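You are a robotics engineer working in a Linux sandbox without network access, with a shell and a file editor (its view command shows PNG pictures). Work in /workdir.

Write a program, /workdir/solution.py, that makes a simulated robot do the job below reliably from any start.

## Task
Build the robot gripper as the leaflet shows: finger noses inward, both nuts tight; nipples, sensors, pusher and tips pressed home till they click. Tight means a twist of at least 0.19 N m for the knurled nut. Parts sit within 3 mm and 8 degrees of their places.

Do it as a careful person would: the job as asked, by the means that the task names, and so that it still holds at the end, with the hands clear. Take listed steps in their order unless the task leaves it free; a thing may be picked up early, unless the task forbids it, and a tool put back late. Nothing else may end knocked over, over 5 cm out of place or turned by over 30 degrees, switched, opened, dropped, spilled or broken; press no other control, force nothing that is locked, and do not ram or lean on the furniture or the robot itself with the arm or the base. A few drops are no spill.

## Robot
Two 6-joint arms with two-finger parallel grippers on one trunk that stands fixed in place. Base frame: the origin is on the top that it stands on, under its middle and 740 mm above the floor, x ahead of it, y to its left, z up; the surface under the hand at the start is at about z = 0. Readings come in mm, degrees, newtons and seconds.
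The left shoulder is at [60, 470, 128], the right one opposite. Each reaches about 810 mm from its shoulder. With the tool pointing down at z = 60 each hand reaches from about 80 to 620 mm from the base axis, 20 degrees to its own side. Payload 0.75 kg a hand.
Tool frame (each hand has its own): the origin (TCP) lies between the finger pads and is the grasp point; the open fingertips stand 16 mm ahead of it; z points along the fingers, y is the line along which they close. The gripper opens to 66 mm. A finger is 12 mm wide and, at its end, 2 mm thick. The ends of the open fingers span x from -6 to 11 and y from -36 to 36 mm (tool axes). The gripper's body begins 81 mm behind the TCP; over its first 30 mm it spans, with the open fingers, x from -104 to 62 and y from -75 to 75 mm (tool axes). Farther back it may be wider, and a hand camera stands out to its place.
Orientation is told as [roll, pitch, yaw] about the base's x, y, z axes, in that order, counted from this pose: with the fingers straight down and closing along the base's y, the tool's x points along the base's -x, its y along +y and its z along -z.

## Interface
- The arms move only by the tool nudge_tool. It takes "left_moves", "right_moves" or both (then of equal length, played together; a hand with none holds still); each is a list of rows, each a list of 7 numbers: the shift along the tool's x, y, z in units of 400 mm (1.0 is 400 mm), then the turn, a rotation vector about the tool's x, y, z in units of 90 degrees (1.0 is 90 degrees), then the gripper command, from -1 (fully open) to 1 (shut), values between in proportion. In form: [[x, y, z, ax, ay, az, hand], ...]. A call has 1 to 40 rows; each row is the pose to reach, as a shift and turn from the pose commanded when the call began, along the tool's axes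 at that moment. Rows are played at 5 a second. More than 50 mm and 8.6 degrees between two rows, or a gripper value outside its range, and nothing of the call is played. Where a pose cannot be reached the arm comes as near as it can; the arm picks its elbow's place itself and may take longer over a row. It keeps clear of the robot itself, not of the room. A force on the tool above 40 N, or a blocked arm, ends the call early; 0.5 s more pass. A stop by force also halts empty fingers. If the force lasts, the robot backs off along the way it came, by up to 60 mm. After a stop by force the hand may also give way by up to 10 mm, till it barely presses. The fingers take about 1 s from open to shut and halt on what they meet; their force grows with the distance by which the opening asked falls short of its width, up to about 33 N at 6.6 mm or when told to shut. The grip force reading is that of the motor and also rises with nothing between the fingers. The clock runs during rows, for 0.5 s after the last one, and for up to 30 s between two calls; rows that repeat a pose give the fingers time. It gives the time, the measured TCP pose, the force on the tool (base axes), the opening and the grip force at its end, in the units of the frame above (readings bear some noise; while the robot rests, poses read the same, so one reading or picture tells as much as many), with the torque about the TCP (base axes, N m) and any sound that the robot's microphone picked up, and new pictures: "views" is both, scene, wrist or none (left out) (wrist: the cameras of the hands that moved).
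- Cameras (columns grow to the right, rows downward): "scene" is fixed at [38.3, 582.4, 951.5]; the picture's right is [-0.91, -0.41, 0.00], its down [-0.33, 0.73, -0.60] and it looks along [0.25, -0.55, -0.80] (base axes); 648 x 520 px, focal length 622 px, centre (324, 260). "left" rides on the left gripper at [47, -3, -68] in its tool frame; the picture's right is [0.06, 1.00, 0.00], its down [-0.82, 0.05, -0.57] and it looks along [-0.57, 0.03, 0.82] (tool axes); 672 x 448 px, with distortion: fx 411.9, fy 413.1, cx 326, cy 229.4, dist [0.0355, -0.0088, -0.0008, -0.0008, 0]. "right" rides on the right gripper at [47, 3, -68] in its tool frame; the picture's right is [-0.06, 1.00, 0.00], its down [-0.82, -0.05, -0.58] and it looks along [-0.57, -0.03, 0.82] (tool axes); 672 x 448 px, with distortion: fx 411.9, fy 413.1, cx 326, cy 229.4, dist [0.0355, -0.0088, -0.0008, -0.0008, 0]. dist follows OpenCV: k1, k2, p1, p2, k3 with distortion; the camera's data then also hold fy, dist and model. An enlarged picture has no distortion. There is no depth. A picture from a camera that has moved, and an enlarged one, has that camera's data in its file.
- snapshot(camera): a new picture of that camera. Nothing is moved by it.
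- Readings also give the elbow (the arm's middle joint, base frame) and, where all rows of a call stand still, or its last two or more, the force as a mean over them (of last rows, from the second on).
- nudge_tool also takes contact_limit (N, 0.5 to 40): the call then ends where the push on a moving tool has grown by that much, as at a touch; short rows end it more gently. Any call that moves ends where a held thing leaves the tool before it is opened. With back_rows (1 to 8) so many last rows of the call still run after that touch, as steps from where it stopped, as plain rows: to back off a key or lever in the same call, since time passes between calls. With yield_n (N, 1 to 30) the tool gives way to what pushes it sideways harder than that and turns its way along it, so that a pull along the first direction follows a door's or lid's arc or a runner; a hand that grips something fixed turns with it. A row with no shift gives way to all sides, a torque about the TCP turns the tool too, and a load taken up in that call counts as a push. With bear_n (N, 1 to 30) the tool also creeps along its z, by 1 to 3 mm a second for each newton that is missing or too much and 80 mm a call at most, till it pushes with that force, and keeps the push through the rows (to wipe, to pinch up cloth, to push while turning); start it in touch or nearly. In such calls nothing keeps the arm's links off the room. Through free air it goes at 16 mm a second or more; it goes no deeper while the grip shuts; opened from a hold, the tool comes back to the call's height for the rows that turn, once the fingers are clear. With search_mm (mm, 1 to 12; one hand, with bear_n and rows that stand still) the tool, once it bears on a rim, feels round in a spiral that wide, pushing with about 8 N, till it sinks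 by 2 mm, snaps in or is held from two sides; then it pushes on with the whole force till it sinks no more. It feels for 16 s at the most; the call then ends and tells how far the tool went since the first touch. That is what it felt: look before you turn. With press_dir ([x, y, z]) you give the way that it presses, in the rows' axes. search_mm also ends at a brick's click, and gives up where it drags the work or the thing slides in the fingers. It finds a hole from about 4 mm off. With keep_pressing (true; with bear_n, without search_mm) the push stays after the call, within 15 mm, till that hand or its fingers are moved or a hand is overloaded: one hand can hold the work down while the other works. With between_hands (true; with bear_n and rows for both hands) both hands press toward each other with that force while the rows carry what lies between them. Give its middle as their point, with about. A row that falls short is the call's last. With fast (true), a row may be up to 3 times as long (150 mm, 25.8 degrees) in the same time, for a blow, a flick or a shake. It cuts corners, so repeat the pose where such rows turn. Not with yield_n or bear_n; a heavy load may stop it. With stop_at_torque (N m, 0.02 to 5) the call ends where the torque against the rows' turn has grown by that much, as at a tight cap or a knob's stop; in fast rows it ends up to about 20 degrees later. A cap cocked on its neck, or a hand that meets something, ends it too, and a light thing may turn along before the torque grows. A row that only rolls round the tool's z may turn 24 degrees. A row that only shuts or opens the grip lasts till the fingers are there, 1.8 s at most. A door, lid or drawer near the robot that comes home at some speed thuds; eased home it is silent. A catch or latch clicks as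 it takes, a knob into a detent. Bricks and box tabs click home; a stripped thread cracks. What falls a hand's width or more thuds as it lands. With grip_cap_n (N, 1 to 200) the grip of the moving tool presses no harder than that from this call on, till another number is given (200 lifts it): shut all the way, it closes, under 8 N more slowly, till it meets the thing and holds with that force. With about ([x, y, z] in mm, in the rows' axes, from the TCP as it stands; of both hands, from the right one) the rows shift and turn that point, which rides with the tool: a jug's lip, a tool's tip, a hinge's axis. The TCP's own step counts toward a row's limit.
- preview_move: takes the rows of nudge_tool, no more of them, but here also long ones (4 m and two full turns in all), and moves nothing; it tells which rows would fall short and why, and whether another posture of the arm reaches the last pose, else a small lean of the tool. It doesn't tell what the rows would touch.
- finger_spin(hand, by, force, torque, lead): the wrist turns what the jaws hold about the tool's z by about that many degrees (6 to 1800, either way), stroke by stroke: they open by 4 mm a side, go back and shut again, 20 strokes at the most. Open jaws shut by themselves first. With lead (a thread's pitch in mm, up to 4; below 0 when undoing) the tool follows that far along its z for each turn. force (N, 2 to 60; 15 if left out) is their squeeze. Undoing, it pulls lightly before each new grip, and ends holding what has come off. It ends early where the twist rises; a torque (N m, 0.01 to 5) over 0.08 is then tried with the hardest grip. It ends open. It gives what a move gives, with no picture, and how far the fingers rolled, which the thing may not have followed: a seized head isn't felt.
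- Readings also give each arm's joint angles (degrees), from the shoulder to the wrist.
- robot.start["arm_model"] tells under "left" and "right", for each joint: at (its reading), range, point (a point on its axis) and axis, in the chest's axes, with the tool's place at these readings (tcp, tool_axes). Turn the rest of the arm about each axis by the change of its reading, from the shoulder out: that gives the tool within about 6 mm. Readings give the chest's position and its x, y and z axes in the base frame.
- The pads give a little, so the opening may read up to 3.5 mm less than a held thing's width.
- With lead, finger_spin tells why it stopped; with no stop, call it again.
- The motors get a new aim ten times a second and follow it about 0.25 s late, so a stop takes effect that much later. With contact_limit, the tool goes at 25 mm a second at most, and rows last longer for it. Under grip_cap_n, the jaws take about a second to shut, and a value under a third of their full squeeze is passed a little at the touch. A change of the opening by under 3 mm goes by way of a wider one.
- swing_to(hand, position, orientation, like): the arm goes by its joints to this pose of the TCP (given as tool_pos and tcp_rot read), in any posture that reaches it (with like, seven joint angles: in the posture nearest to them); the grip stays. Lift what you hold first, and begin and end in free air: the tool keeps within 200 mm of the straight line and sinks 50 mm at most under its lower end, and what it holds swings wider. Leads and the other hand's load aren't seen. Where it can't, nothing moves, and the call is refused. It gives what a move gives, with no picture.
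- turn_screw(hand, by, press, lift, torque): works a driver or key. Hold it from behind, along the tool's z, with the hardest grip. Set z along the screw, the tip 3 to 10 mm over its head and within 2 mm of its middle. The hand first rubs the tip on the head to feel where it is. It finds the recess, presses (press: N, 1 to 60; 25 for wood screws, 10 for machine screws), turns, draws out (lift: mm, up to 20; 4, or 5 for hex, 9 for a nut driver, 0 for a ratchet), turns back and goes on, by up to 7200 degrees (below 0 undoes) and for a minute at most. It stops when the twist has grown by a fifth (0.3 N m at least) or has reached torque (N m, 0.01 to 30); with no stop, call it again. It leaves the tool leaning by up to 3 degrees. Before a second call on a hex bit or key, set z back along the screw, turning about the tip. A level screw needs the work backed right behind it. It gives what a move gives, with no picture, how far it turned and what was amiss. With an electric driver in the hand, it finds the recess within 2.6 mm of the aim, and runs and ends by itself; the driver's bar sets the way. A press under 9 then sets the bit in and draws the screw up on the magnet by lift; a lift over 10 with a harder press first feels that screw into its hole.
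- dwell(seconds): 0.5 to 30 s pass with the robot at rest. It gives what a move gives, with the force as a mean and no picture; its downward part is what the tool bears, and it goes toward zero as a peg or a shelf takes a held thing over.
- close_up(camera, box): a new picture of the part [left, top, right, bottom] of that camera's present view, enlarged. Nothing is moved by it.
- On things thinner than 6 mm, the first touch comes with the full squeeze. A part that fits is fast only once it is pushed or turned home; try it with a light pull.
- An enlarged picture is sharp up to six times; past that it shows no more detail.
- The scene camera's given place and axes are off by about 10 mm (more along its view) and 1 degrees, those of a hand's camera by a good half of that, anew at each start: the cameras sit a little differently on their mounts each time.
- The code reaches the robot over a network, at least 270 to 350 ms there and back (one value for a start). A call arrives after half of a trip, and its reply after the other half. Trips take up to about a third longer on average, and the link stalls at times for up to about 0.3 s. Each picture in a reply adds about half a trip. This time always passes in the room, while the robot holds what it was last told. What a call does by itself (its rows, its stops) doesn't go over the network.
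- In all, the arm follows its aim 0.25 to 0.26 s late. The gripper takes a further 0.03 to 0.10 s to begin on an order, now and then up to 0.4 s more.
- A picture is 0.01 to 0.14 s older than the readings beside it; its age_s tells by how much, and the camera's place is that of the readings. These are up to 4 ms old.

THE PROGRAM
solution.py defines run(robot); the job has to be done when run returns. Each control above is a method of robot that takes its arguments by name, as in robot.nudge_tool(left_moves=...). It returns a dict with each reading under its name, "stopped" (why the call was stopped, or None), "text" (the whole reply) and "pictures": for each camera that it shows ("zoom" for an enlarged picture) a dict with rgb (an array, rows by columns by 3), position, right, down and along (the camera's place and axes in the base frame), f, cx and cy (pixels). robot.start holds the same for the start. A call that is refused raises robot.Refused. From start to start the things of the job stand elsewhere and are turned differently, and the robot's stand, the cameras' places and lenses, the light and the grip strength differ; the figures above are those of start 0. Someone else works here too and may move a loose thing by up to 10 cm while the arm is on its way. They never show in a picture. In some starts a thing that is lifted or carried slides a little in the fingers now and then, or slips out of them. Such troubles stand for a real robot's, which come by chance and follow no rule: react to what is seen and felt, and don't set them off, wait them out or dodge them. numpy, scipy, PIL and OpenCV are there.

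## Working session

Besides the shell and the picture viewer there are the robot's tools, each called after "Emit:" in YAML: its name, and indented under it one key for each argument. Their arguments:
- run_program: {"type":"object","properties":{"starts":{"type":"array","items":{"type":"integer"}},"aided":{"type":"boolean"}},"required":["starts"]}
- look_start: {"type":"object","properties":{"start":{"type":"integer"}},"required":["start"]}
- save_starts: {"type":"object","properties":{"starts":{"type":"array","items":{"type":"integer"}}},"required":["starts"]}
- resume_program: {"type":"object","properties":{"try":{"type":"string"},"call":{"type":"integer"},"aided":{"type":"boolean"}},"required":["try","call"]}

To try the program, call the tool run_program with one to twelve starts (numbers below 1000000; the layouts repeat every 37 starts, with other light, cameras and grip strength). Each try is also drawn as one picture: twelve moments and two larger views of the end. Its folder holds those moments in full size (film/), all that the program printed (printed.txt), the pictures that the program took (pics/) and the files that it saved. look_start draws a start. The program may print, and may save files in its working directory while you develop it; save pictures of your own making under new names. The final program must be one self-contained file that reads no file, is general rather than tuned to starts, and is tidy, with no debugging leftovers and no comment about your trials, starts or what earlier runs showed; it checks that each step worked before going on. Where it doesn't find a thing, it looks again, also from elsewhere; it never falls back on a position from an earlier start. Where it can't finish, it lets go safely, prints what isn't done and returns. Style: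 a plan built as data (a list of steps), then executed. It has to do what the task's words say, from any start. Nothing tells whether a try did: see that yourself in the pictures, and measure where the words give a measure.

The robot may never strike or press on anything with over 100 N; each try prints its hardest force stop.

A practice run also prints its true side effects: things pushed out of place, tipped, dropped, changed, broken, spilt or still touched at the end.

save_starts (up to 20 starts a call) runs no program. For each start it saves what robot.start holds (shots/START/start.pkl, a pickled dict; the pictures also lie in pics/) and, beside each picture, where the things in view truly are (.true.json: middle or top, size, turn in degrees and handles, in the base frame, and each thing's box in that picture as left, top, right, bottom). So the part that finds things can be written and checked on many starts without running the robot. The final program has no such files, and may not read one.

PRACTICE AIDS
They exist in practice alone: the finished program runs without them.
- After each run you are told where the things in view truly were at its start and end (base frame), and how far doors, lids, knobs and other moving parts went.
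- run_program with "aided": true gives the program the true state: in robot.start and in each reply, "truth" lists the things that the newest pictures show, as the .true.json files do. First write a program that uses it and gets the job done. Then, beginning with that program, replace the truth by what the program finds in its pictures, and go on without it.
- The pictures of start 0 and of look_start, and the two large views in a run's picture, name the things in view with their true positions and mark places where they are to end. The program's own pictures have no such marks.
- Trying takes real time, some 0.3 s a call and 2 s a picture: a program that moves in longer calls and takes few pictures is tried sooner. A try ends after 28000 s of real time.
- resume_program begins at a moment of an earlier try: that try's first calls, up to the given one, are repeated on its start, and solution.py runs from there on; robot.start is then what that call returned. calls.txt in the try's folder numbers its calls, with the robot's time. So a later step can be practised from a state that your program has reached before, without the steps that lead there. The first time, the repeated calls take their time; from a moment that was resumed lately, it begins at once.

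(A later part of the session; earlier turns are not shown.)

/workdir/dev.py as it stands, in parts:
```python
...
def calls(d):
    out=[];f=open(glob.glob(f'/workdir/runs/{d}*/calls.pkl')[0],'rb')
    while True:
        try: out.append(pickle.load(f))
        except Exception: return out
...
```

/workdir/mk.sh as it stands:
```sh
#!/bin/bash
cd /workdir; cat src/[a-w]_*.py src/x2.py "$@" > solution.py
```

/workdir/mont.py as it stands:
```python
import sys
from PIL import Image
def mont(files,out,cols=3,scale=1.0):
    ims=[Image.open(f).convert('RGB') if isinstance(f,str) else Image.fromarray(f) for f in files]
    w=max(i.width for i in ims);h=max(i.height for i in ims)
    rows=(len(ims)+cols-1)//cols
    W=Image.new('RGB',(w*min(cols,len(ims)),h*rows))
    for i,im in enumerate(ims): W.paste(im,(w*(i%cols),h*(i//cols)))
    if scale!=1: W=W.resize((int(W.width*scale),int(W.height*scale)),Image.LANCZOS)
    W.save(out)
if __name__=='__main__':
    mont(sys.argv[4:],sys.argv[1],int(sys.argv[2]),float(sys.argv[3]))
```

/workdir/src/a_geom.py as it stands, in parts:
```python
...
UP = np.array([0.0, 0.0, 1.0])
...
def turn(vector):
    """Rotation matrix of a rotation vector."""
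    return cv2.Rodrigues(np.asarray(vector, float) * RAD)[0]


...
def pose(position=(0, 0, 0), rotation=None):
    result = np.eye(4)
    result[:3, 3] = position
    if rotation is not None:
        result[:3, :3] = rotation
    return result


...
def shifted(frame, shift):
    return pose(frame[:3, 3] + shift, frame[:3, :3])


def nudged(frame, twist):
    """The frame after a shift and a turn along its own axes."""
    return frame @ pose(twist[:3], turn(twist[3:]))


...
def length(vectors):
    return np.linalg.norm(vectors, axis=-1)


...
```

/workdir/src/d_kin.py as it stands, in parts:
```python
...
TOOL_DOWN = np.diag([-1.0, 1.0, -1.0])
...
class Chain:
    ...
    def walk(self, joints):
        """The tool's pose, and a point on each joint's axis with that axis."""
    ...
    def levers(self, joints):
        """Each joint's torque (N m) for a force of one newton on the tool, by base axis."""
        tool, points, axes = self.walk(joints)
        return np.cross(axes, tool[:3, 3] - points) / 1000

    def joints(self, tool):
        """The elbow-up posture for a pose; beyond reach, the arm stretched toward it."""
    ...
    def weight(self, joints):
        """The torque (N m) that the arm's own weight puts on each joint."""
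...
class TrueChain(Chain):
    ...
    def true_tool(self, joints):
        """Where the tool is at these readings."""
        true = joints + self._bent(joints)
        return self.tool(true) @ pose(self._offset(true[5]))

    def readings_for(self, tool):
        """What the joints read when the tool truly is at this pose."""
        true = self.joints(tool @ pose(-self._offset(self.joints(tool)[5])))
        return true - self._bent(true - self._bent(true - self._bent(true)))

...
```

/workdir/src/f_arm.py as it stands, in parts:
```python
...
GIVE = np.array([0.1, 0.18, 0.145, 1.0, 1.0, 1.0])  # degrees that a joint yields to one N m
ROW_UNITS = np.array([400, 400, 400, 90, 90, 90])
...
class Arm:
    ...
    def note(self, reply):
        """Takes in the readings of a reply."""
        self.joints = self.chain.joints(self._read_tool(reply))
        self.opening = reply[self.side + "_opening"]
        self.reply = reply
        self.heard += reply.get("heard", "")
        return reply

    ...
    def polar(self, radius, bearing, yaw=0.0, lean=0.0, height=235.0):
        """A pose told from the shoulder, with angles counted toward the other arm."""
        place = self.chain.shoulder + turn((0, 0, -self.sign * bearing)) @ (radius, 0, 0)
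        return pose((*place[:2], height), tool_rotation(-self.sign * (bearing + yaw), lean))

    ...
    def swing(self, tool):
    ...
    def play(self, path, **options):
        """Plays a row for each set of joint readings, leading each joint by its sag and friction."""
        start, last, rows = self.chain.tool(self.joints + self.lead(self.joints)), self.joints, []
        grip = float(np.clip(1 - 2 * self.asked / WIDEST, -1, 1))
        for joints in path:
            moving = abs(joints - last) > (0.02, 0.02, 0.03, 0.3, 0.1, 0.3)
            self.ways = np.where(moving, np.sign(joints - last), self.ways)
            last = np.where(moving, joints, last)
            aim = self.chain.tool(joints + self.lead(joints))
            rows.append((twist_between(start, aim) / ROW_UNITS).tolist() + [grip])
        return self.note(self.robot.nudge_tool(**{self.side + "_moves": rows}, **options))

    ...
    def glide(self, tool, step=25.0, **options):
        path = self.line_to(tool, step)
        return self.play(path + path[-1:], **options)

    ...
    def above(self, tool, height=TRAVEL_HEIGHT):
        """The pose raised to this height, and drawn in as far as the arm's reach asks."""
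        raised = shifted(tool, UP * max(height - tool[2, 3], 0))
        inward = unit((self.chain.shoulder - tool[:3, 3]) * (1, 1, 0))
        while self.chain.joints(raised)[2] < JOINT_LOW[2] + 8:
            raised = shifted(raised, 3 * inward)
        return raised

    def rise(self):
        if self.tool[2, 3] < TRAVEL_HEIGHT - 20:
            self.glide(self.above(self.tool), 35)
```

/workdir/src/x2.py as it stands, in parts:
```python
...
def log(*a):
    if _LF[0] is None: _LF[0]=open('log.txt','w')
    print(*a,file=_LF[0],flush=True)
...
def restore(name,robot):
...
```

Emit:
resume_program:
  try: "018_start10"
  call: 361

```text
start 10: the program crashed; ended at 768 s after 32 calls; force stops 0; side effects: gripper flange is still touched; gripper nut0 is still touched; gripper jaw0 is still touched; picture: runs/019_start10/film.png
truly, at the start (base frame, mm): gripper flange middle [197.0, 44.0, 37.0], turned -12.0 degrees; dowel pin middle [343.0, -1.0, 15.0], turned -135.0 degrees; dowel pin middle [171.0, -109.0, 15.0], turned 28.0 degrees; orange cushion ring middle [425.0, -469.0, 5.0], turned -104.0 degrees; yellow housing middle [428.0, -71.0, 12.0], turned 87.0 degrees; piston middle [422.0, -341.0, 24.0], turned 30.0 degrees; blue guide plate middle [55.0, 291.0, 7.0], turned -159.0 degrees; jaw slide middle [376.0, -208.0, 18.0], turned 82.0 degrees; jaw slide middle [248.0, -355.0, 18.0], turned -116.0 degrees; black cover plate middle [277.0, 299.0, 5.0], turned -60.0 degrees; gripper finger middle [184.0, -313.0, 24.0], turned 93.0 degrees; gripper finger middle [165.0, -248.0, 24.0], turned 120.0 degrees; brass hose nipple middle [120.0, -57.0, 17.0], turned -111.0 degrees; brass hose nipple middle [364.0, -413.0, 17.0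], turned 5.0 degrees; green sensor middle [76.0, -349.0, 18.0], turned -53.0 degrees; green sensor middle [526.0, -293.0, 18.0], turned 173.0 degrees
truly, at the end (base frame, mm): gripper flange middle [196.0, 45.0, 37.0], turned -12.0 degrees; yellow housing middle [202.0, 66.0, 26.0], turned -12.0 degrees; blue guide plate middle [200.0, 66.0, 45.0], turned -12.0 degrees; jaw slide middle [167.0, 72.0, 60.0], turned 168.0 degrees; jaw slide middle [233.0, 59.0, 60.0], turned -12.0 degrees; black cover plate middle [201.0, 65.0, 57.0], turned -12.0 degrees; gripper finger middle [184.0, -313.0, 24.0], turned 93.0 degrees; gripper finger middle [165.0, -248.0, 24.0], turned 120.0 degrees; brass hose nipple middle [210.0, 9.0, 21.0], turned -12.0 degrees; brass hose nipple middle [169.0, 18.0, 21.0], turned -13.0 degrees; green sensor middle [128.0, 27.0, 22.0], turned -109.0 degrees; knurled nut middle [143.0, 84.0, 70.0], turned -93.0 degrees; knurled nut middle [553.0, -225.0, 9.0], turned 116.0 degrees; red finger tip middle [380.0, -463.0, 10.0], turned 125.0 degrees; pin holder middle [240.0, -195.0, 8.0], turned -90.0 degrees; leaflet middle [580.0, 30.0, 133.0], turned -90.0 degrees
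Traceback (most recent call last):
  File "solution.py", line 1505, in run
    b.take(step)
    ~~~~~~^^^^^^
  File "solution.py", line 1462, in take
    return self.mount(step, carry)
           ~~~~~~~~~~^^^^^^^^^^^^^
  File "solution.py", line 1437, in mount
    raise Mishap("nut")
<run_path>.Mishap: nut
```

```bash
cd /workdir && cat runs/019_start10/log.txt | cut -c1-420
```

```text
## 361 nut [ 239. -416.] right direct cost 3.1 joints [ 17. -16. 151.   0.  45.  -1.] [83. 46. 47.  0. 87.  6.] 0.3
  seen nut 0.83 [-0.89 -0.14 -0.01  0.   -0.   -0.01]
366 r at part t 685.6 miss [ 0.3 -0.2 -0.2] [ 0.   0.6 -1. ] F [-5.5, 1.1, -0.9] open 39.7 0.2  
367 r shut t 687.0 miss [ 0.8 -0.3  0. ] [-0.   0.4 -1.2] F [-3.6, -1.6, 0.4] open 25.1 29.7  
368 r lifted t 688.9 miss [-0.  -0.5 -1.8] [ 0.   0.5 -1. ] F [-0.9, 1.1, -5.3] open 25.1 30.1  
  held 0.96 96 [ 0.56 -0.01 -0.07] [0.08 0.21 0.  ]
  held 0.97 96 [ 0.18 -0.   -0.07] [ 0.06  0.09 -0.  ]
  flange 0.89 59 [ 0.49 -0.01 -0.18] [-0.01 -0.09  0.01]
  held 0.92 96 [ 0.03 -0.01  0.01] [0.05 0.07 0.  ]
  flange 1.0 46 [-0.03 -0.18 -0.01] [-0. -0.  0.]
373 r near t 699.5 miss [-0.1  0.7  5.5] [ 0.3  0.1 -0.2] F [2.9, 15.4, 1.1] open 25.1 29.5  
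376 r settled t 703.4 miss [0.1 2.6 5.8] [ 0.4  0.  -0.1] F [-1.0, -3.1, -5.2] open 25.1 30.5  
377 r searched t 712.8 miss [ 3.7 11.7  1.9] [ 3.6 -0.5 -0.3] F [-0.4, -10.3, -4.4] open 24.8 30.0 stopped in row 3 (right hand): it sank and bears again, or is held from two sides; the commanded pose is now the measured one {'the right tool went since the first touch': [3.0, 4.3, -11.5]}
    TEXT ["right joints allow a turn about the tool's z of: [160.0, -180.0]", 'the right tool went since the first touch: [3.0, 4.3, -11.5]', 'stopped in row 3 (right hand): it sank and bears again, or is held from two sides; the commanded pose is now the measured one']
378 r spun t 733.0 miss [13.6 -3.7 -0.4] [   2.5    2.9 -130. ] F [0.1, -11.6, 0.4] open 29.8 12.9 the grip shut on nothing {'fingers rolled': 141.0, 'strokes': 2}
    TEXT ['fingers rolled: 141.0', 'strokes: 2', 'stopped: the grip shut on nothing']
[ 82.34  42.55  53.03  -1.25  79.55 135.51]
 nut 0.43 [ 7.8   6.63 -1.89 -0.62  0.71 -0.02]
380 r spun t 736.0 miss [13.6 -3.7 -0.3] [   2.4    2.9 -129.9] F [0.2, -6.8, 2.0] open 29.8 16.5 the jaws are shut, and hold nothing {'fingers rolled': 0.0, 'strokes': 0}
    TEXT ['fingers rolled: 0.0', 'strokes: 0', 'stopped: the jaws are shut, and hold nothing']
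[ 82.31  42.62  52.9   -1.16  79.67 135.36]
 nut 0.4 [ 7.9   6.55 -1.89 -0.61  0.66 -0.03]
382 r spun t 739.2 miss [13.6 -3.7 -0.3] [   2.4    2.9 -130. ] F [-0.2, -6.8, 0.5] open 29.8 16.0 the jaws are shut, and hold nothing {'fingers rolled': 0.0, 'strokes': 0}
    TEXT ['fingers rolled: 0.0', 'strokes: 0', 'stopped: the jaws are shut, and hold nothing']
[ 82.31  42.62  52.9   -1.17  79.68 135.47]
 nut 0.4 [ 7.85  6.56 -2.81 -0.34  0.67 -0.02]
384 r spun t 742.1 miss [13.7 -3.7 -0.4] [   2.2    3.1 -130.1] F [-0.4, -6.4, 0.6] open 29.8 15.9 the jaws are shut, and hold nothing {'fingers rolled': 0.0, 'strokes': 0}
    TEXT ['fingers rolled: 0.0', 'strokes: 0', 'stopped: the jaws are shut, and hold nothing']
[ 82.23  42.56  53.03  -0.96  79.54 135.46]
 nut 0.41 [ 7.89  6.93 -1.2  -0.37  0.79 -0.02]
386 r spun t 745.1 miss [13.6 -3.6 -0.4] [   2.2    3.  -130.1] F [-1.6, -9.5, -2.2] open 29.8 15.9 the jaws are shut, and hold nothing {'fingers rolled': 0.0, 'strokes': 0}
    TEXT ['fingers rolled: 0.0', 'strokes: 0', 'stopped: the jaws are shut, and hold nothing']
[ 82.26  42.65  52.86  -1.03  79.69 135.5 ]
 nut 0.41 [ 8.48  6.88 -0.95 -0.45  0.33 -0.01]
388 r spun t 761.2 miss [11.1 -3.9  2.2] [   0.9    3.7 -153.7] F [0.5, 12.7, 5.8] open 30.1 14.5 the grip shut on nothing {'fingers rolled': 0.0, 'strokes': 0}
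    TEXT ['fingers rolled: 0.0', 'strokes: 0', 'stopped: the grip shut on nothing']
[ 82.34  42.71  52.23  -0.54  80.57 159.18]
 nut 0.32 [-0.24 -0.35  5.51  0.03  0.03  0.  ]
390 r spun t 764.2 miss [11.1 -3.9  2.1] [   0.7    3.8 -153.7] F [-0.2, 5.0, 2.1] open 30.1 15.5 the jaws are shut, and hold nothing {'fingers rolled': 0.0, 'strokes': 0}
    TEXT ['fingers rolled: 0.0', 'strokes: 0', 'stopped: the jaws are shut, and hold nothing']
[ 82.29  42.66  52.35  -0.4   80.45 159.12]
 nut 0.31 [ 0.13 -0.21  5.86  0.07 -0.04  0.  ]
392 r spun t 767.4 miss [11.1 -3.9  2.2] [   0.6    3.7 -153.7] F [-2.1, -8.2, -2.2] open 30.1 15.8 the jaws are shut, and hold nothing {'fingers rolled': 0.0, 'strokes': 0}
    TEXT ['fingers rolled: 0.0', 'strokes: 0', 'stopped: the jaws are shut, and hold nothing']
[ 82.27  42.78  52.1   -0.34  80.71 159.08]
 nut 0.29 [ 0.13 -0.16  6.03  0.15  0.02  0.  ]
```

```bash
cd /workdir && cat > an16.py <<'E'
from dev import *
b=restore('/workdir/runs/018_start10/s14.pkl',None)
def track(d):
    cmd={}
    for n,name,k,r in calls(d):
        for a in b.arms:
            s=a.side
            if name=='swing_to' and k['hand']==s:
                cmd[s]=pose(k['position'],Rotation.from_euler('xyz',k['orientation'],degrees=True).as_matrix()@TOOL_DOWN)
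            elif name=='nudge_tool' and s+'_moves' in k and s in cmd:
                if r['stopped'] or 'bear_n' in k: cmd.pop(s);continue
                cmd[s]=nudged(cmd[s],np.array(k[s+'_moves'][-1][:6])*ROW_UNITS)
            else: continue
            a.note(r);q=a.joints;c=a.chain.joints(cmd[s])
            tool,pts,ax=a.chain.walk(q)
            tau=a.chain.levers(q)@np.array(r[s+'_wrist_force'])+ax@np.array(r[s+'_ft_torque'])
            yield n,name,a,k,q,c,tau,a.chain.weight(q)
if __name__=='__main__':
  last=None
  for n,name,a,k,q,c,tau,w in track(sys.argv[1]):
    if last is not None and int(sys.argv[2])<=n<=int(sys.argv[3]):
        print(n,name[:2],len(k.get(a.side+'_moves',[])),'q',q[1:3].round(),'dc',(c-last[1])[[0,1,2,4]].round(2),'dq',(q-last[0])[[0,1,2,4]].round(2),'lead',(c-q+GIVE*w)[[0,1,2,4]].round(2),'tau',tau[[0,1,2,4]].round(2))
    last=q,c
E
python3 an16.py 019 370 376; python3 an16.py 018 288 317
```

```text
370 sw 0 q [42. 31.] dc [ 66.6   74.94 -94.59  19.58] dq [ 66.22  75.17 -94.67  19.57] lead [ 0.    1.04 -0.83  0.18] tau [0.37 2.41 3.98 3.58]
371 nu 4 q [47. 30.] dc [-0.8   5.08 -0.63 -4.74] dq [-0.52  5.27 -0.89 -4.41] lead [-0.27  0.93 -0.56 -0.16] tau [0.38 3.11 4.28 3.61]
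372 nu 3 q [47. 42.] dc [ 0.72 -0.58 11.29 -9.97] dq [  0.14  -0.75  11.88 -11.02] lead [ 0.31  1.11 -1.14  0.89] tau [-0.41 -1.1  -2.22 -1.82]
373 nu 2 q [46. 42.] dc [ 0.03 -1.92  0.92 -1.12] dq [ 0.02 -0.21  0.02 -0.43] lead [ 0.32 -0.6  -0.24  0.21] tau [-0.65 -0.97 -3.24 -3.06]
374 nu 2 q [47. 42.] dc [-0.57  2.35 -0.    0.04] dq [ 0.03  0.54  0.32 -0.35] lead [-0.29  1.21 -0.56  0.59] tau [ 0.54 -0.06  0.93  1.05]
375 nu 2 q [47. 42.] dc [-0.05 -2.01  0.14  0.01] dq [-0.02  0.02 -0.    0.39] lead [-0.32 -0.82 -0.42  0.21] tau [ 0.23  1.74 -0.03 -1.13]
376 nu 2 q [47. 41.] dc [-0.01  0.01 -1.23  0.01] dq [-0.01  0.03 -1.47  0.42] lead [-0.32 -0.83 -0.18 -0.19] tau [0.31 2.96 2.13 0.61]
288 nu 5 q [ 9. 83.] dc [ -0.    -5.99 -17.21  23.26] dq [  0.07  -6.09 -17.24  23.63] lead [ 0.3  -0.35 -0.82 -0.02] tau [-0.09  2.01  1.77  0.19]
289 sw 0 q [42. 31.] dc [ 38.91  33.13 -51.64  19.81] dq [ 39.16  32.61 -52.29  20.12] lead [ 0.05  0.63 -0.19 -0.34] tau [0.19 2.47 3.91 3.41]
290 nu 4 q [47. 32.] dc [-0.8   6.68 -1.43 -5.84] dq [-0.62  5.26  0.91 -7.47] lead [-0.13  2.12 -2.52  1.32] tau [0.05 0.51 1.51 1.67]
291 nu 4 q [46. 43.] dc [  0.87  -3.73  14.19 -10.74] dq [ 0.38 -0.95 11.37 -9.43] lead [ 0.36 -0.66  0.31 -0.01] tau [-0.34 -1.11 -3.99 -3.73]
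292 nu 4 q [46. 46.] dc [-0.64 -0.13  2.14 -2.24] dq [ 0.01 -0.42  2.59 -2.48] lead [-0.29 -0.37 -0.14  0.24] tau [ 0.26 -0.47 -3.54 -3.49]
293 nu 2 q [46. 46.] dc [-0.18  1.92 -1.07  0.01] dq [-0.08  0.49 -0.29  0.1 ] lead [-0.39  1.06 -0.93  0.14] tau [0.36 2.75 4.68 3.42]
294 nu 2 q [46. 45.] dc [-0.04 -2.08  0.01 -0.01] dq [-0.1  -0.3  -0.17  0.08] lead [-0.33 -0.72 -0.75  0.06] tau [-0.01  3.04  1.66  0.  ]
295 nu 2 q [46. 46.] dc [0.58 1.86 0.97 0.01] dq [ 0.06  0.1   0.86 -0.66] lead [ 0.18  1.04 -0.65  0.73] tau [ 0.1  -1.15 -1.63 -1.05]
296 nu 3 q [46. 47.] dc [-0.    0.03  0.53 -0.56] dq [ 0.   -0.1   0.95 -0.85] lead [ 0.18  1.17 -1.07  1.02] tau [-0.49 -2.07 -2.59 -1.55]
297 nu 3 q [46. 48.] dc [-0.    0.06  0.67 -0.73] dq [ 0.02  0.02  0.37 -0.49] lead [ 0.16  1.21 -0.77  0.78] tau [-0.15 -1.13 -1.6  -1.02]
302 sw 0 q [-27. 121.] dc [-47.4  -73.37  74.91  -1.83] dq [-47.02 -73.22  73.79  -1.14] lead [-0.21 -0.14  0.36  0.09] tau [ 0.3  -0.19 -2.23 -1.17]
303 nu 7 q [-18. 140.] dc [  0.68   9.63  19.28 -27.98] dq [  0.2    9.08  18.98 -27.56] lead [ 0.26  0.48  0.57 -0.33] tau [-0.21 -0.71 -1.17 -0.15]
304 nu 5 q [-12. 145.] dc [ -0.8    5.99   4.31 -10.61] dq [ -0.44   5.93   4.33 -10.63] lead [-0.1   0.57  0.49 -0.32] tau [ 0.05 -0.79 -1.2  -0.21]
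305 nu 2 q [-12. 145.] dc [-0.18  0.   -0.03 -0.  ] dq [-0.05  0.22  0.04 -0.04] lead [-0.23  0.36  0.42 -0.29] tau [ 0.25 -0.33 -0.43 -0.01]
306 nu 2 q [-12. 144.] dc [-0.11 -1.02 -0.94 -0.  ] dq [-0.07 -0.21 -0.33  0.12] lead [-0.27 -0.46 -0.19 -0.4 ] tau [0.11 1.03 1.43 0.27]
307 nu 2 q [-12. 145.] dc [ 0.59  0.85  1.1  -0.01] dq [ 0.1  -0.06  0.45 -0.27] lead [ 0.21  0.45  0.46 -0.14] tau [-0.13 -0.44 -1.31 -0.6 ]
308 nu 1 q [-12. 145.] dc [0. 0. 0. 0.] dq [0.13 0.02 0.02 0.18] lead [ 0.09  0.42  0.44 -0.32] tau [-0.38 -0.68 -0.92 -0.22]
309 nu 5 q [-18. 141.] dc [-0.01 -6.9  -4.92 10.36] dq [-0.02 -6.06 -3.77  9.86] lead [ 0.09 -0.46 -0.66  0.18] tau [-0.02  1.53  1.67 -0.12]
310 nu 5 q [-27. 122.] dc [ -0.08  -8.98 -19.62  28.69] dq [  0.16  -9.28 -19.16  28.53] lead [-0.15 -0.23 -1.03  0.34] tau [-0.1   1.18  1.84  0.09]
311 sw 0 q [42. 31.] dc [ 40.85  69.56 -90.79  22.48] dq [ 40.66  69.54 -91.08  22.7 ] lead [ 0.03  0.93 -0.77  0.1 ] tau [0.51 2.56 4.04 3.56]
312 nu 4 q [50. 27.] dc [-0.75  6.93 -1.87 -5.48] dq [-0.34  7.98 -3.85 -4.2 ] lead [-0.38 -0.03  1.22 -1.18] tau [0.07 3.12 4.22 3.72]
313 nu 3 q [47. 43.] dc [ -0.12  -4.3   14.91 -11.95] dq [ -0.23  -3.55  15.74 -13.01] lead [-0.27 -0.8   0.4  -0.1 ] tau [ 0.05 -0.78 -3.41 -3.32]
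314 nu 4 q [48. 43.] dc [ 0.68  2.53  0.66 -0.95] dq [ 0.03  1.14  0.16 -0.66] lead [ 0.38  0.6   0.9  -0.4 ] tau [-0.09 -0.68 -0.41 -0.02]
315 nu 2 q [47. 43.] dc [ 0.24 -1.99  0.13 -0.  ] dq [ 0.36 -0.36  0.62 -0.38] lead [ 0.25 -1.03  0.41 -0.03] tau [-0.47 -0.18 -3.38 -3.63]
316 nu 2 q [47. 43.] dc [-0.58 -0.1   0.01 -0.01] dq [-0.03 -0.13 -0.05  0.09] lead [-0.3  -1.01  0.47 -0.13] tau [ 0.26  0.29 -2.16 -2.53]
317 nu 2 q [48. 43.] dc [-0.06  1.9  -0.98  0.  ] dq [-0.   0.3 -0.6  0.3] lead [-0.35  0.59  0.09 -0.42] tau [0.28 2.9  4.71 3.51]
```

```bash
cd /workdir && cat > /tmp/t.py <<'E'
import sys;sys.path.insert(0,'/workdir')
from an16 import *
R={n:r for n,name,k,r in calls('018')}
for n,name,a,k,q,c,tau,w in track('018'):
    if 288<=n<=297 or 309<=n<=317:
        j=np.array(R[n]['right_joint angles'])[[0,1,3,4,5,6]]
        print(n,q.round(2),(j-q).round(2),'cmd-meas',(a.chain.tool(c)[:3,3]-a.chain.tool(q)[:3,3]).round(1),(c-j)[[1,2,4]].round(2),R[n]['right_ft_torque'],R[n]['right_wrist_force'])
E
python3 /tmp/t.py
```

```text
288 [40.34  9.48 83.23 -0.99 85.85 47.79] [-0.04  0.02 -0.03 -0.01  0.05 -0.09] cmd-meas [ 1.1  3.4 17.4] [-1.42 -1.32 -0.09] [0.07, -0.01, 0.07] [-0.6, -1.0, -5.2]
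289 [ 79.5   42.09  30.94   0.09 105.97   0.83] [-0.    0.01  0.06  0.01  0.03 -0.03] cmd-meas [ 0.4  1.3 11.8] [-0.88 -0.76 -0.38] [0.07, 0.05, -0.06] [-3.6, -16.9, -7.0]
290 [78.88 47.35 31.85 -0.63 98.5   0.39] [ 0.02 -0.05  0.15 -0.07 -0.1   0.01] cmd-meas [ 2.1  2.7 10.6] [ 0.6  -3.19  1.38] [-0.06, 0.06, 0.03] [-1.6, -7.8, -1.0]
291 [79.26 46.41 43.23 -0.01 89.07  0.56] [ 0.04 -0.11  0.17  0.01 -0.07 -0.06] cmd-meas [-3.4  2.4 23.3] [-2.13 -0.4   0.04] [-0.1, 0.02, 0.02] [4.2, 18.7, 1.0]
292 [79.28 45.99 45.82  0.08 86.59  0.57] [ 0.02  0.01 -0.12  0.02  0.11 -0.07] cmd-meas [ 3.7  2.1 22.8] [-1.96 -0.56  0.1 ] [-0.09, -0.01, 0.07] [3.0, 17.7, -0.4]
293 [79.19 46.48 45.53 -0.01 86.69  0.59] [ 0.01 -0.08  0.07 -0.09  0.01 -0.09] cmd-meas [ 4.8  4.3 13. ] [-0.44 -1.53  0.11] [0.09, -0.04, 0.01] [-3.9, -17.1, -3.6]
294 [79.09 46.18 45.36 -0.02 86.76  0.59] [ 0.01  0.12 -0.16  0.02  0.14  0.01] cmd-meas [ 4.3  4.7 29.7] [-2.42 -1.13 -0.1 ] [0.08, 0.06, 0.01] [0.0, -0.2, -5.5]
295 [79.16 46.28 46.22 -0.02 86.1   0.66] [ 0.04  0.02 -0.02  0.02 -0.   -0.06] cmd-meas [-1.4  2.5 11.5] [-0.56 -1.16  0.71] [-0.07, 0.04, 0.07] [1.0, 5.5, 1.7]
296 [79.16 46.18 47.17 -0.02 85.25  0.66] [ 0.04  0.12 -0.17  0.02  0.15 -0.06] cmd-meas [-1.3  3.1 12.4] [-0.52 -1.43  0.85] [-0.03, -0.02, 0.04] [2.4, 7.5, 3.0]
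297 [79.17 46.2  47.54 -0.02 84.76  0.67] [ 0.03  0.1  -0.14  0.02  0.14 -0.07] cmd-meas [-1.2  2.8 10.4] [-0.47 -1.16  0.62] [-0.06, 0.01, 0.02] [1.3, 5.2, 1.6]
309 [ 32.   -18.09 141.06  -0.42  55.3   58.72] [-0.   -0.01 -0.06  0.02  0.   -0.12] cmd-meas [5.9 4.2 8.6] [-0.88 -1.05  0.15] [0.11, -0.03, 0.04] [0.5, 0.0, -7.4]
310 [ 32.16 -27.37 121.9   -0.41  83.82  58.79] [-0.06 -0.03  0.    0.11 -0.02 -0.09] cmd-meas [ 3.9  1.5 10.7] [-0.56 -1.57  0.34] [0.05, -0.03, -0.07] [-0.4, -0.4, -5.8]
311 [ 72.83  42.17  30.82  -1.   106.52  -5.46] [-0.03 -0.07  0.18  0.   -0.02 -0.04] cmd-meas [-0.4  1.5 11.8] [-0.5  -1.46  0.12] [-0.03, -0.04, -0.09] [-6.4, -16.5, -7.1]
312 [ 72.49  50.15  26.97  -0.56 102.33  -5.53] [ 0.01  0.05 -0.17  0.06  0.07 -0.07] cmd-meas [ 3.2  1.  12.5] [-1.68  0.87 -1.26] [-0.05, 0.0, -0.01] [-5.7, -17.4, -5.9]
313 [72.25 46.6  42.71  0.33 89.31 -5.55] [-0.05 -0.   -0.01 -0.03  0.09 -0.05] cmd-meas [ 3.1  0.8 24.2] [-2.38 -0.13 -0.2 ] [-0.09, -0.06, -0.03] [5.0, 16.2, 0.5]
314 [72.28 47.74 42.87 -0.33 88.65 -5.61] [ 0.02  0.06  0.03 -0.07  0.05  0.01] cmd-meas [-3.2  1.9  7.8] [-1.05  0.34 -0.46] [-0.06, 0.06, 0.0] [0.3, 0.4, 1.3]
315 [72.64 47.38 43.49 -0.52 88.28 -5.54] [-0.04  0.12 -0.19  0.02  0.12 -0.06] cmd-meas [-2.3  2.8 26.5] [-2.74  0.06 -0.16] [-0.01, 0.05, 0.05] [6.4, 17.2, -1.1]
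316 [72.61 47.25 43.44 -0.41 88.36 -5.57] [-0.01  0.05 -0.14  0.01  0.14 -0.03] cmd-meas [ 3.3  1.1 25.9] [-2.64  0.07 -0.28] [-0.07, -0.01, 0.07] [3.6, 12.5, -1.4]
317 [72.61 47.56 42.84 -0.41 88.66 -5.48] [-0.01  0.04 -0.14  0.01  0.14 -0.12] cmd-meas [ 4.3  2.5 12.3] [-1.04 -0.31 -0.57] [0.08, 0.01, 0.03] [-5.8, -16.9, -3.9]
```

```bash
cd /workdir && cat > /tmp/t.py <<'E'
import sys;sys.path.insert(0,'/workdir')
from an16 import *
R={n:r for n,name,k,r in calls('018')}
for n,name,a,k,q,c,tau,w in track('018'):
    if 279<=n<=317:
        r=R[n];L=a.chain.levers(q);F=np.array(r['right_wrist_force'])
        t=np.linalg.solve(L[:3].T,L.T@L@F)
        print(n,name[:2],q[1:3].round(0),'lead',(c-q+GIVE*w)[[0,1,2,4]].round(2),'tau',t.round(2),'w',w[1:3].round(1))
E
python3 /tmp/t.py
```

```text
280 sw [-30. 116.] lead [ 0.53 -0.12  0.35  0.18] tau [ 0.35  0.53 -0.3 ] w [1.7 3.7]
281 sw [ 9. 84.] lead [ 0.06  0.92 -0.92  0.09] tau [ 0.4  -0.21  4.09] w [5.8 3.7]
282 nu [ 15. 100.] lead [-0.59  1.05  0.15 -0.01] tau [ 0.73 -1.3  -1.7 ] w [6.  3.3]
283 nu [ 19. 103.] lead [-0.25  0.96  0.03  0.32] tau [ 0.36 -1.19 -1.68] w [6.2 3.1]
284 nu [ 19. 103.] lead [ 0.37 -0.41  0.16  0.11] tau [-0.22  0.93 -3.28] w [6.2 3.1]
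285 nu [ 19. 103.] lead [0.43 0.96 0.05 0.32] tau [-0.32 -1.55 -1.67] w [6.2 3.1]
286 nu [ 19. 104.] lead [ 0.37  0.96 -0.    0.37] tau [-0.74 -2.22 -2.3 ] w [6.2 3.1]
287 nu [ 16. 100.] lead [ 0.37 -0.41 -0.91  0.36] tau [-0.24  2.19  1.89] w [6.  3.3]
288 nu [ 9. 83.] lead [ 0.3  -0.35 -0.82 -0.02] tau [-0.19  1.93  2.01] w [5.8 3.7]
289 sw [42. 31.] lead [ 0.05  0.63 -0.19 -0.34] tau [0.28 0.05 8.59] w [8.3 3.5]
290 nu [47. 32.] lead [-0.13  2.12 -2.52  1.32] tau [ 0.03 -0.67  3.54] w [8.8 3.6]
291 nu [46. 43.] lead [ 0.36 -0.66  0.31 -0.01] tau [-0.41  1.06 -8.35] w [8.8 3.7]
292 nu [46. 46.] lead [-0.29 -0.37 -0.14  0.24] tau [ 0.21  1.5  -7.48] w [8.7 3.7]
293 nu [46. 46.] lead [-0.39  1.06 -0.93  0.14] tau [0.39 0.83 8.57] w [8.8 3.7]
294 nu [46. 45.] lead [-0.33 -0.72 -0.75  0.06] tau [-0.02  3.07  1.8 ] w [8.8 3.7]
295 nu [46. 46.] lead [ 0.18  1.04 -0.65  0.73] tau [ 0.03 -0.59 -2.91] w [8.8 3.7]
296 nu [46. 47.] lead [ 0.18  1.17 -1.07  1.02] tau [-0.6  -1.21 -4.27] w [8.7 3.7]
297 nu [46. 48.] lead [ 0.16  1.21 -0.77  0.78] tau [-0.19 -0.59 -2.79] w [8.7 3.7]
302 sw [-27. 121.] lead [-0.21 -0.14  0.36  0.09] tau [ 0.33  0.77 -3.07] w [2.1 3.7]
303 nu [-18. 140.] lead [ 0.26  0.48  0.57 -0.33] tau [-0.29 -0.62 -1.42] w [2.4 3.1]
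304 nu [-12. 145.] lead [-0.1   0.57  0.49 -0.32] tau [ 0.12 -0.69 -1.45] w [2.7 2.7]
305 nu [-12. 145.] lead [-0.23  0.36  0.42 -0.29] tau [ 0.34 -0.34 -0.54] w [2.7 2.7]
306 nu [-12. 144.] lead [-0.27 -0.46 -0.19 -0.4 ] tau [0.21 0.87 1.62] w [2.7 2.7]
307 nu [-12. 145.] lead [ 0.21  0.45  0.46 -0.14] tau [-0.22 -0.05 -1.66] w [2.6 2.7]
308 nu [-12. 145.] lead [ 0.09  0.42  0.44 -0.32] tau [-0.63 -0.52 -0.98] w [2.6 2.7]
309 nu [-18. 141.] lead [ 0.09 -0.46 -0.66  0.18] tau [-0.08  1.64  1.73] w [2.4 3.1]
310 nu [-27. 122.] lead [-0.15 -0.23 -1.03  0.34] tau [-0.04  1.11  1.98] w [2.  3.7]
311 sw [42. 31.] lead [ 0.03  0.93 -0.77  0.1 ] tau [0.7  0.01 8.74] w [8.3 3.5]
312 nu [50. 27.] lead [-0.38 -0.03  1.22 -1.18] tau [0.09 0.35 9.4 ] w [8.9 3.6]
313 nu [47. 43.] lead [-0.27 -0.8   0.4  -0.1 ] tau [ 0.09  1.18 -7.27] w [8.8 3.7]
314 nu [48. 43.] lead [ 0.38  0.6   0.9  -0.4 ] tau [-0.1 -0.7 -0.6] w [8.8 3.7]
315 nu [47. 43.] lead [ 0.25 -1.03  0.41 -0.03] tau [-0.59  1.95 -7.46] w [8.8 3.7]
316 nu [47. 43.] lead [-0.3  -1.01  0.47 -0.13] tau [ 0.21  1.75 -5.09] w [8.8 3.7]
317 nu [48. 43.] lead [-0.35  0.59  0.09 -0.42] tau [0.28 0.85 8.78] w [8.8 3.7]
```

```bash
cd /workdir && cat > /tmp/y.py <<'E'
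def run(robot):
    b=restore('/workdir/runs/010_start10/state.pkl',robot)
    arm=b.arms[1];rng=np.random.default_rng(0)
    def rep(tag,goal):
        R=turn((0,0,-arm.joints[0]))
        log(arm.robot.n,tag,'dq',(arm.joints-goal).round(2),'miss',(R@(arm.tool[:3,3]-arm.chain.true_tool(goal)[:3,3])).round(1))
    for r in (560,380):
        T=arm.polar(r,70,0,0,130)
        arm.rise();arm.swing(arm.above(T));arm.glide(T);rep('arrive',arm.chain.readings_for(T))
        for k in range(10):
            g=arm.joints.copy();arm.play([g]*(1 if k<5 else 4));rep('zero',g)
        for k in range(4):
            g=arm.joints.copy();arm.note(arm.robot.dwell(seconds=1));rep('dwell',g)
        for k in range(16):
            g=arm.joints.copy();d=rng.normal(0,0.35,2);g[3:5]+=d;arm.play([g]*2);rep('wrist %s'%d.round(2),g)
        for k in range(10):
            g=arm.chain.readings_for(shifted(arm.tool,-2*UP));arm.play([g]*2);rep('down',g)
E
sed -i 's/(0.02, 0.02, 0.03, 0.3, 0.1, 0.3)/(0.02, 0.02, 0.03, 0.03, 0.03, 0.3)/' src/f_arm.py; ./mk.sh /tmp/y.py
```

```text
(no output)
```

Emit:
resume_program:
  try: "010_start10"
  call: 63

```text
start 10: the program ran to its end; ended at 214 s after 85 calls; force stops 0; side effects: none; picture: runs/020_start10/film.png
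truly, at the start (base frame, mm): gripper flange middle [197.0, 44.0, 37.0], turned -12.0 degrees; dowel pin middle [343.0, -1.0, 15.0], turned -135.0 degrees; dowel pin middle [171.0, -109.0, 15.0], turned 28.0 degrees; orange cushion ring middle [425.0, -469.0, 5.0], turned -104.0 degrees; yellow housing middle [428.0, -71.0, 12.0], turned 87.0 degrees; piston middle [422.0, -341.0, 24.0], turned 30.0 degrees; blue guide plate middle [55.0, 291.0, 7.0], turned -159.0 degrees; jaw slide middle [376.0, -208.0, 18.0], turned 82.0 degrees; jaw slide middle [248.0, -355.0, 18.0], turned -116.0 degrees; black cover plate middle [277.0, 299.0, 5.0], turned -60.0 degrees; gripper finger middle [184.0, -313.0, 24.0], turned 93.0 degrees; gripper finger middle [165.0, -248.0, 24.0], turned 120.0 degrees; brass hose nipple middle [120.0, -57.0, 17.0], turned -111.0 degrees; brass hose nipple middle [364.0, -413.0, 17.0], turned 5.0 degrees; green sensor middle [76.0, -349.0, 18.0], turned -53.0 degrees; green sensor middle [526.0, -293.0, 18.0], turned 173.0 degrees
truly, at the end (base frame, mm): gripper flange middle [197.0, 44.0, 37.0], turned -12.0 degrees; dowel pin middle [343.0, -1.0, 15.0], turned -135.0 degrees; dowel pin middle [171.0, -109.0, 15.0], turned 28.0 degrees; yellow housing middle [428.0, -71.0, 12.0], turned 87.0 degrees; piston middle [422.0, -341.0, 24.0], turned 30.0 degrees; blue guide plate middle [55.0, 291.0, 7.0], turned -159.0 degrees; jaw slide middle [248.0, -355.0, 18.0], turned -116.0 degrees; black cover plate middle [277.0, 299.0, 5.0], turned -60.0 degrees; gripper finger middle [184.0, -313.0, 24.0], turned 93.0 degrees; gripper finger middle [165.0, -248.0, 24.0], turned 120.0 degrees; brass hose nipple middle [120.0, -57.0, 17.0],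 turned -111.0 degrees; green sensor middle [76.0, -349.0, 18.0], turned -53.0 degrees; green sensor middle [526.0, -293.0, 18.0], turned 173.0 degrees; knurled nut middle [244.0, -414.0, 9.0], turned -14.0 degrees; knurled nut middle [553.0, -225.0, 9.0], turned 116.0 degrees; red finger tip middle [380.0, -463.0, 10.0], turned 125.0 degrees
```

```bash
cd /workdir && cat runs/020_start10/log.txt | cut -c1-420
```

```text
65 arrive dq [-0.1  -0.33  0.46  0.09 -0.32  0.18] miss [-0.1 -0.7  0.9]
66 zero dq [-0.01 -0.11  0.19  0.   -0.18 -0.  ] miss [ 0.1 -0.1  0.1]
67 zero dq [-0.01  0.07 -0.12  0.    0.06 -0.01] miss [ 0.1 -0.1  0. ]
68 zero dq [-0.01  0.07 -0.16  0.    0.09 -0.01] miss [ 0.1 -0.1  0.1]
69 zero dq [-0.01  0.02 -0.03  0.    0.02 -0.01] miss [ 0.  -0.1  0. ]
70 zero dq [-0.01 -0.12  0.22  0.   -0.21 -0.  ] miss [ 0.1 -0.1 -0. ]
71 zero dq [-0.02  0.04 -0.1   0.    0.06 -0.02] miss [ 0.1 -0.2  0.1]
72 zero dq [-0.01  0.07 -0.13  0.    0.06 -0.01] miss [ 0.1 -0.1  0. ]
73 zero dq [-0.01  0.01  0.    0.   -0.01 -0.01] miss [ 0.  -0.1 -0.1]
74 zero dq [-0.02  0.08 -0.16  0.    0.08 -0.02] miss [ 0.2 -0.2  0. ]
75 zero dq [-0.01  0.07 -0.13  0.    0.06 -0.01] miss [ 0.1 -0.1  0. ]
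76 dwell dq [-0.03 -0.19  0.38  0.   -0.29 -0.03] miss [ 0.  -0.3 -0.1]
77 dwell dq [-0.01  0.01  0.    0.   -0.01 -0.01] miss [ 0.  -0.1 -0.1]
78 dwell dq [-0.01  0.07 -0.13  0.    0.06 -0.01] miss [ 0.1 -0.1  0. ]
79 dwell dq [-0.01  0.01  0.    0.   -0.01 -0.01] miss [ 0.  -0.1 -0.1]
80 wrist [ 0.04 -0.05] dq [-0.01  0.01  0.   -0.04  0.03 -0.01] miss [-0.1 -0.2 -0.1]
81 wrist [0.22 0.04] dq [ 0.   -0.05  0.11 -0.02 -0.2   0.03] miss [ 0.4 -0.  -0.1]
82 wrist [-0.19  0.13] dq [-0.01  0.3  -0.46 -0.12  0.53  0.05] miss [-0.7 -0.5 -0.6]
83 wrist [0.46 0.33] dq [-0.03  0.35 -0.82  0.46  0.54 -0.1 ] miss [0.3 1.3 0.9]
84 wrist [-0.25 -0.44] dq [ 0.01  0.36 -0.52 -0.36  0.2   0.02] miss [ 0.6 -1.1 -0.8]
85 wrist [-0.22  0.01] dq [ 0.    0.12 -0.22 -0.19 -0.11  0.04] miss [ 1.  -0.6 -0. ]
86 wrist [-0.81 -0.08] dq [ 0.   -0.06  0.63  0.31 -0.69  0.04] miss [ 0.8  1.  -2.7]
87 wrist [-0.44 -0.26] dq [-0.    0.05  1.   -0.16 -0.69 -0.05] miss [-0.2 -0.6 -5.6]
88 wrist [-0.19 -0.11] dq [-0.02  0.06 -0.23  0.09  0.79 -0.05] miss [-2.1  0.2  0.6]
89 wrist [0.14 0.36] dq [-0.01 -0.03 -0.69 -0.15  0.36  0.06] miss [ 0.6 -0.6  3.9]
90 wrist [-0.04  0.48] dq [ 0.03  0.07  0.44  0.05 -0.09  0.01] miss [-0.9  0.4 -2.9]
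91 wrist [-0.23  0.12] dq [-0.02 -0.   -0.01  0.03 -0.21 -0.05] miss [ 0.8 -0.2  0.1]
92 wrist [0.32 0.03] dq [-0.01 -0.13  0.2   0.09 -0.2   0.05] miss [0.2 0.2 0.2]
93 wrist [-0.26 -0.32] dq [-0.01  0.02 -0.07 -0.14 -0.23 -0.04] miss [ 1.  -0.6  0.1]
94 wrist [-0.16  0.08] dq [ 0.01 -0.05  0.09  0.16  0.08  0.01] miss [-0.5  0.7  0. ]
95 wrist [-0.35 -0.07] dq [-0.   -0.08 -0.42 -0.26  0.48 -0.  ] miss [-0.6 -0.9  3. ]
96 down dq [ 0.01 -0.93  0.69 -0.   -0.36  0.04] miss [-0.6  0.1  5.5]
97 down dq [-0.02 -0.15  0.23  0.    0.02 -0.11] miss [-0.7 -0.1  0.3]
98 down dq [ 0.    0.28 -0.49 -0.    0.11  0.  ] miss [ 1.   0.  -0.2]
99 down dq [ 0.01 -0.16  0.34  0.   -0.08  0.02] miss [-0.7  0.1 -0.2]
100 down dq [ 0.    0.08 -0.33 -0.    0.15  0.  ] miss [0.4 0.  0.9]
101 down dq [ 0.05  0.22 -0.46 -0.1   0.23 -0.06] miss [0.5 0.2 0.2]
102 down dq [-0.03 -0.54  1.19  0.   -0.55  0.  ] miss [-1.5 -0.3 -0.9]
103 down dq [ 0.   -0.01 -0.39 -0.    0.31 -0.01] miss [0.1 0.  2.2]
104 down dq [-0.01  0.06  0.37  0.   -0.43  0.02] miss [ 0.4 -0.1 -2.5]
105 down dq [ 0.01  0.05 -0.26 -0.    0.2   0.01] miss [0.1 0.1 0.8]
108 arrive dq [-0.09  0.12 -0.14  0.07  0.24  0.18] miss [-0.1 -0.3 -0.1]
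109 zero dq [-0.    0.06 -0.02  0.    0.06 -0.01] miss [-0.1 -0.  -0.3]
110 zero dq [-0.01 -0.02  0.07  0.   -0.05 -0.01] miss [-0.2 -0.1 -0.2]
111 zero dq [0. 0. 0. 0. 0. 0.] miss [0. 0. 0.]
112 zero dq [-0.    0.05 -0.03  0.   -0.02 -0.  ] miss [ 0.2 -0.  -0.2]
113 zero dq [-0.   -0.01  0.05 -0.   -0.04 -0.  ] miss [-0.1 -0.  -0.2]
114 zero dq [ 0.01 -0.04  0.13 -0.   -0.09  0.01] miss [-0.3  0.1 -0.4]
115 zero dq [-0.02  0.07 -0.03 -0.    0.07  0.08] miss [-0.1 -0.1 -0.3]
116 zero dq [-0.01 -0.02  0.07  0.   -0.05 -0.01] miss [-0.2 -0.1 -0.2]
117 zero dq [-0.04  0.06 -0.02  0.    0.06 -0.04] miss [-0.1 -0.2 -0.3]
118 zero dq [-0.   -0.01  0.05 -0.   -0.04 -0.  ] miss [-0.1 -0.  -0.2]
119 dwell dq [-0.01 -0.02  0.07  0.   -0.05 -0.01] miss [-0.2 -0.1 -0.2]
120 dwell dq [-0.04  0.01  0.04  0.11 -0.06 -0.07] miss [-0.   0.1 -0.3]
121 dwell dq [-0.    0.06 -0.04 -0.    0.08  0.1 ] miss [-0.1 -0.  -0.2]
122 dwell dq [ 0.    0.01  0.01 -0.   -0.02  0.  ] miss [-0.  -0.  -0.1]
123 wrist [-0.06  0.19] dq [ 0.01  0.01 -0.01 -0.26  0.21  0.  ] miss [-0.7 -0.8  0. ]
124 wrist [0.08 0.12] dq [-0.03 -0.04  0.07  0.03 -0.15  0.13] miss [ 0.2 -0.1 -0.1]
125 wrist [-0.23 -0.05] dq [ 0.03  0.07 -0.01  0.12 -0.31 -0.04] miss [ 1.2  0.6 -0.4]
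126 wrist [0.27 0.52] dq [-0.06 -0.05  0.14  0.26 -0.01 -0.23] miss [-0.7  0.5 -0.4]
127 wrist [-0.44  0.53] dq [-0.01  0.05 -0.02 -0.19  0.14 -0.02] miss [-0.4 -0.7 -0.2]
128 wrist [0.47 0.27] dq [ 0.01  0.02 -0.03 -0.15  0.34  0.11] miss [-1.  -0.4  0. ]
129 wrist [ 0.09 -0.11] dq [-0.04  0.04 -0.    0.12 -0.33 -0.1 ] miss [ 1.2  0.1 -0.3]
130 wrist [0.51 0.69] dq [ 0.01 -0.03  0.03 -0.09  0.12  0.09] miss [-0.6 -0.2  0.1]
131 wrist [0.63 0.46] dq [ 0.   -0.01  0.02  0.11 -0.17 -0.01] miss [ 0.5  0.4 -0.1]
132 wrist [ 0.13 -0.42] dq [ 0.01  0.06 -0.02  0.09 -0.02  0.05] miss [ 0.2  0.4 -0.3]
133 wrist [-0.    0.23] dq [ 0.   -0.03  0.07  0.   -0.26  0.  ] miss [ 0.6  0.  -0.1]
134 wrist [-0.45  0.14] dq [-0.06  0.03  0.01 -0.08  0.33 -0.11] miss [-1.2 -0.7 -0.2]
135 wrist [0.15 0.24] dq [ 0.06 -0.06  0.05 -0.14 -0.03  0.25] miss [-0.1 -0.1  0.2]
136 wrist [-0.41 -0.23] dq [-0.03  0.    0.02  0.41  0.21 -0.13] miss [-0.8  1.2 -0. ]
137 wrist [-0.15 -0.41] dq [-0.01  0.04 -0.04 -0.16  0.01 -0.02] miss [ 0.1 -0.6 -0.1]
138 wrist [ 0.61 -0.17] dq [-0.07  0.02  0.04  0.02 -0.08 -0.06] miss [ 0.1 -0.4 -0.3]
139 down dq [ 0.08 -0.15 -0.27 -0.11  0.02  0.11] miss [1.3 0.1 2.3]
140 down dq [-0.04 -0.   -0.22 -0.    0.02 -0.03] miss [ 1.  -0.3  1.1]
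141 down dq [ 0.03 -0.   -0.08 -0.   -0.02  0.03] miss [0.5 0.2 0.4]
142 down dq [-0.01 -0.15  0.22 -0.   -0.17 -0.01] miss [-0.5 -0.1 -0.1]
143 down dq [ 0.    0.09 -0.2  -0.    0.11  0.01] miss [0.6 0.  0.4]
144 down dq [-0.01  0.07 -0.01  0.    0.04  0.1 ] miss [-0.1 -0.  -0.4]
145 down dq [ 0.01 -0.05  0.13 -0.    0.02  0.01] miss [-0.8  0.1 -0.3]
146 down dq [-0.02 -0.02 -0.16 -0.    0.08 -0.01] miss [ 0.6 -0.1  0.9]
147 down dq [ 0.02 -0.04  0.08 -0.   -0.14  0.02] miss [ 0.1  0.1 -0.1]
148 down dq [-0.01  0.03  0.04 -0.   -0.07 -0.01] miss [ 0.  -0.1 -0.4]
```

```bash
cd /workdir && cat > an17.py <<'E'
from dev import *
b=restore('/workdir/runs/018_start10/s14.pkl',None)
C=[(n,name,k,{x:y for x,y in r.items() if x!='pictures'}) for d in ('020','018','016') for n,name,k,r in calls(d)+[(0,'reset',{},{})]]
def track(rel=lambda t:t,ab=lambda T:T):
    cmd={};out=[];seg=0
    for n,name,k,r in C:
        if name=='reset': cmd={};continue
        for a in b.arms:
            s=a.side
            if name=='swing_to' and k['hand']==s:
                cmd[s]=pose(k['position'],Rotation.from_euler('xyz',k['orientation'],degrees=True).as_matrix()@TOOL_DOWN);seg+=1;row=np.zeros(6)
            elif name=='nudge_tool' and s+'_moves' in k and s in cmd:
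                if r['stopped'] or 'bear_n' in k: cmd.pop(s);continue
                row=np.array(k[s+'_moves'][-1][:6])
                cmd[s]=nudged(cmd[s],rel(row)*ROW_UNITS)
            else: continue
            q=np.array(r[s+'_joint angles'])[[0,1,3,4,5,6]]*(-a.sign,1,1,-a.sign,1,-a.sign);c=a.chain.joints(ab(cmd[s]))
            out.append(np.r_[seg,n,c-q,q,c,row*ROW_UNITS])
    return np.array(out)
def score(o):
    d=np.diff(o,axis=0);d=d[(d[:,0]==0)&(length(o[1:,20:])>0.01)&(length(o[1:,20:])<30)];return np.sqrt((d[:,[5,6]]**2).mean(0))
if __name__=='__main__':
    print('plain',score(track()))
    for N in (100,127,127.5,128,200,250,255,256,500,511.5,512,1000):
        print(N,score(track(lambda t:np.round(t*N)/N)),score(track(lambda t:np.r_[np.round(t[:3]*N)/N,t[3:]])),score(track(lambda t:np.r_[t[:3],np.round(t[3:]*N)/N])))
    for Q in (0.5,1,2): print('abs',Q,score(track(ab=lambda T:pose(np.round(T[:3,3]/Q)*Q,T[:3,:3]))))
E
python3 an17.py
```

```text
plain [0.15 0.27]
100 [0.24 0.6 ] [0.15 0.41] [0.24 0.44]
127 [0.22 0.44] [0.15 0.36] [0.22 0.45]
127.5 [0.22 0.43] [0.15 0.36] [0.22 0.44]
128 [0.22 0.43] [0.15 0.36] [0.22 0.44]
200 [0.21 0.35] [0.15 0.31] [0.21 0.33]
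250 [0.17 0.37] [0.15 0.31] [0.17 0.35]
255 [0.16 0.36] [0.15 0.31] [0.16 0.34]
256 [0.16 0.36] [0.15 0.31] [0.16 0.33]
500 [0.16 0.29] [0.15 0.27] [0.16 0.29]
511.5 [0.16 0.27] [0.15 0.27] [0.16 0.28]
512 [0.16 0.27] [0.15 0.27] [0.16 0.28]
1000 [0.16 0.28] [0.15 0.28] [0.16 0.28]
abs 0.5 [0.15 0.27]
abs 1 [0.15 0.3 ]
abs 2 [0.15 0.35]
```

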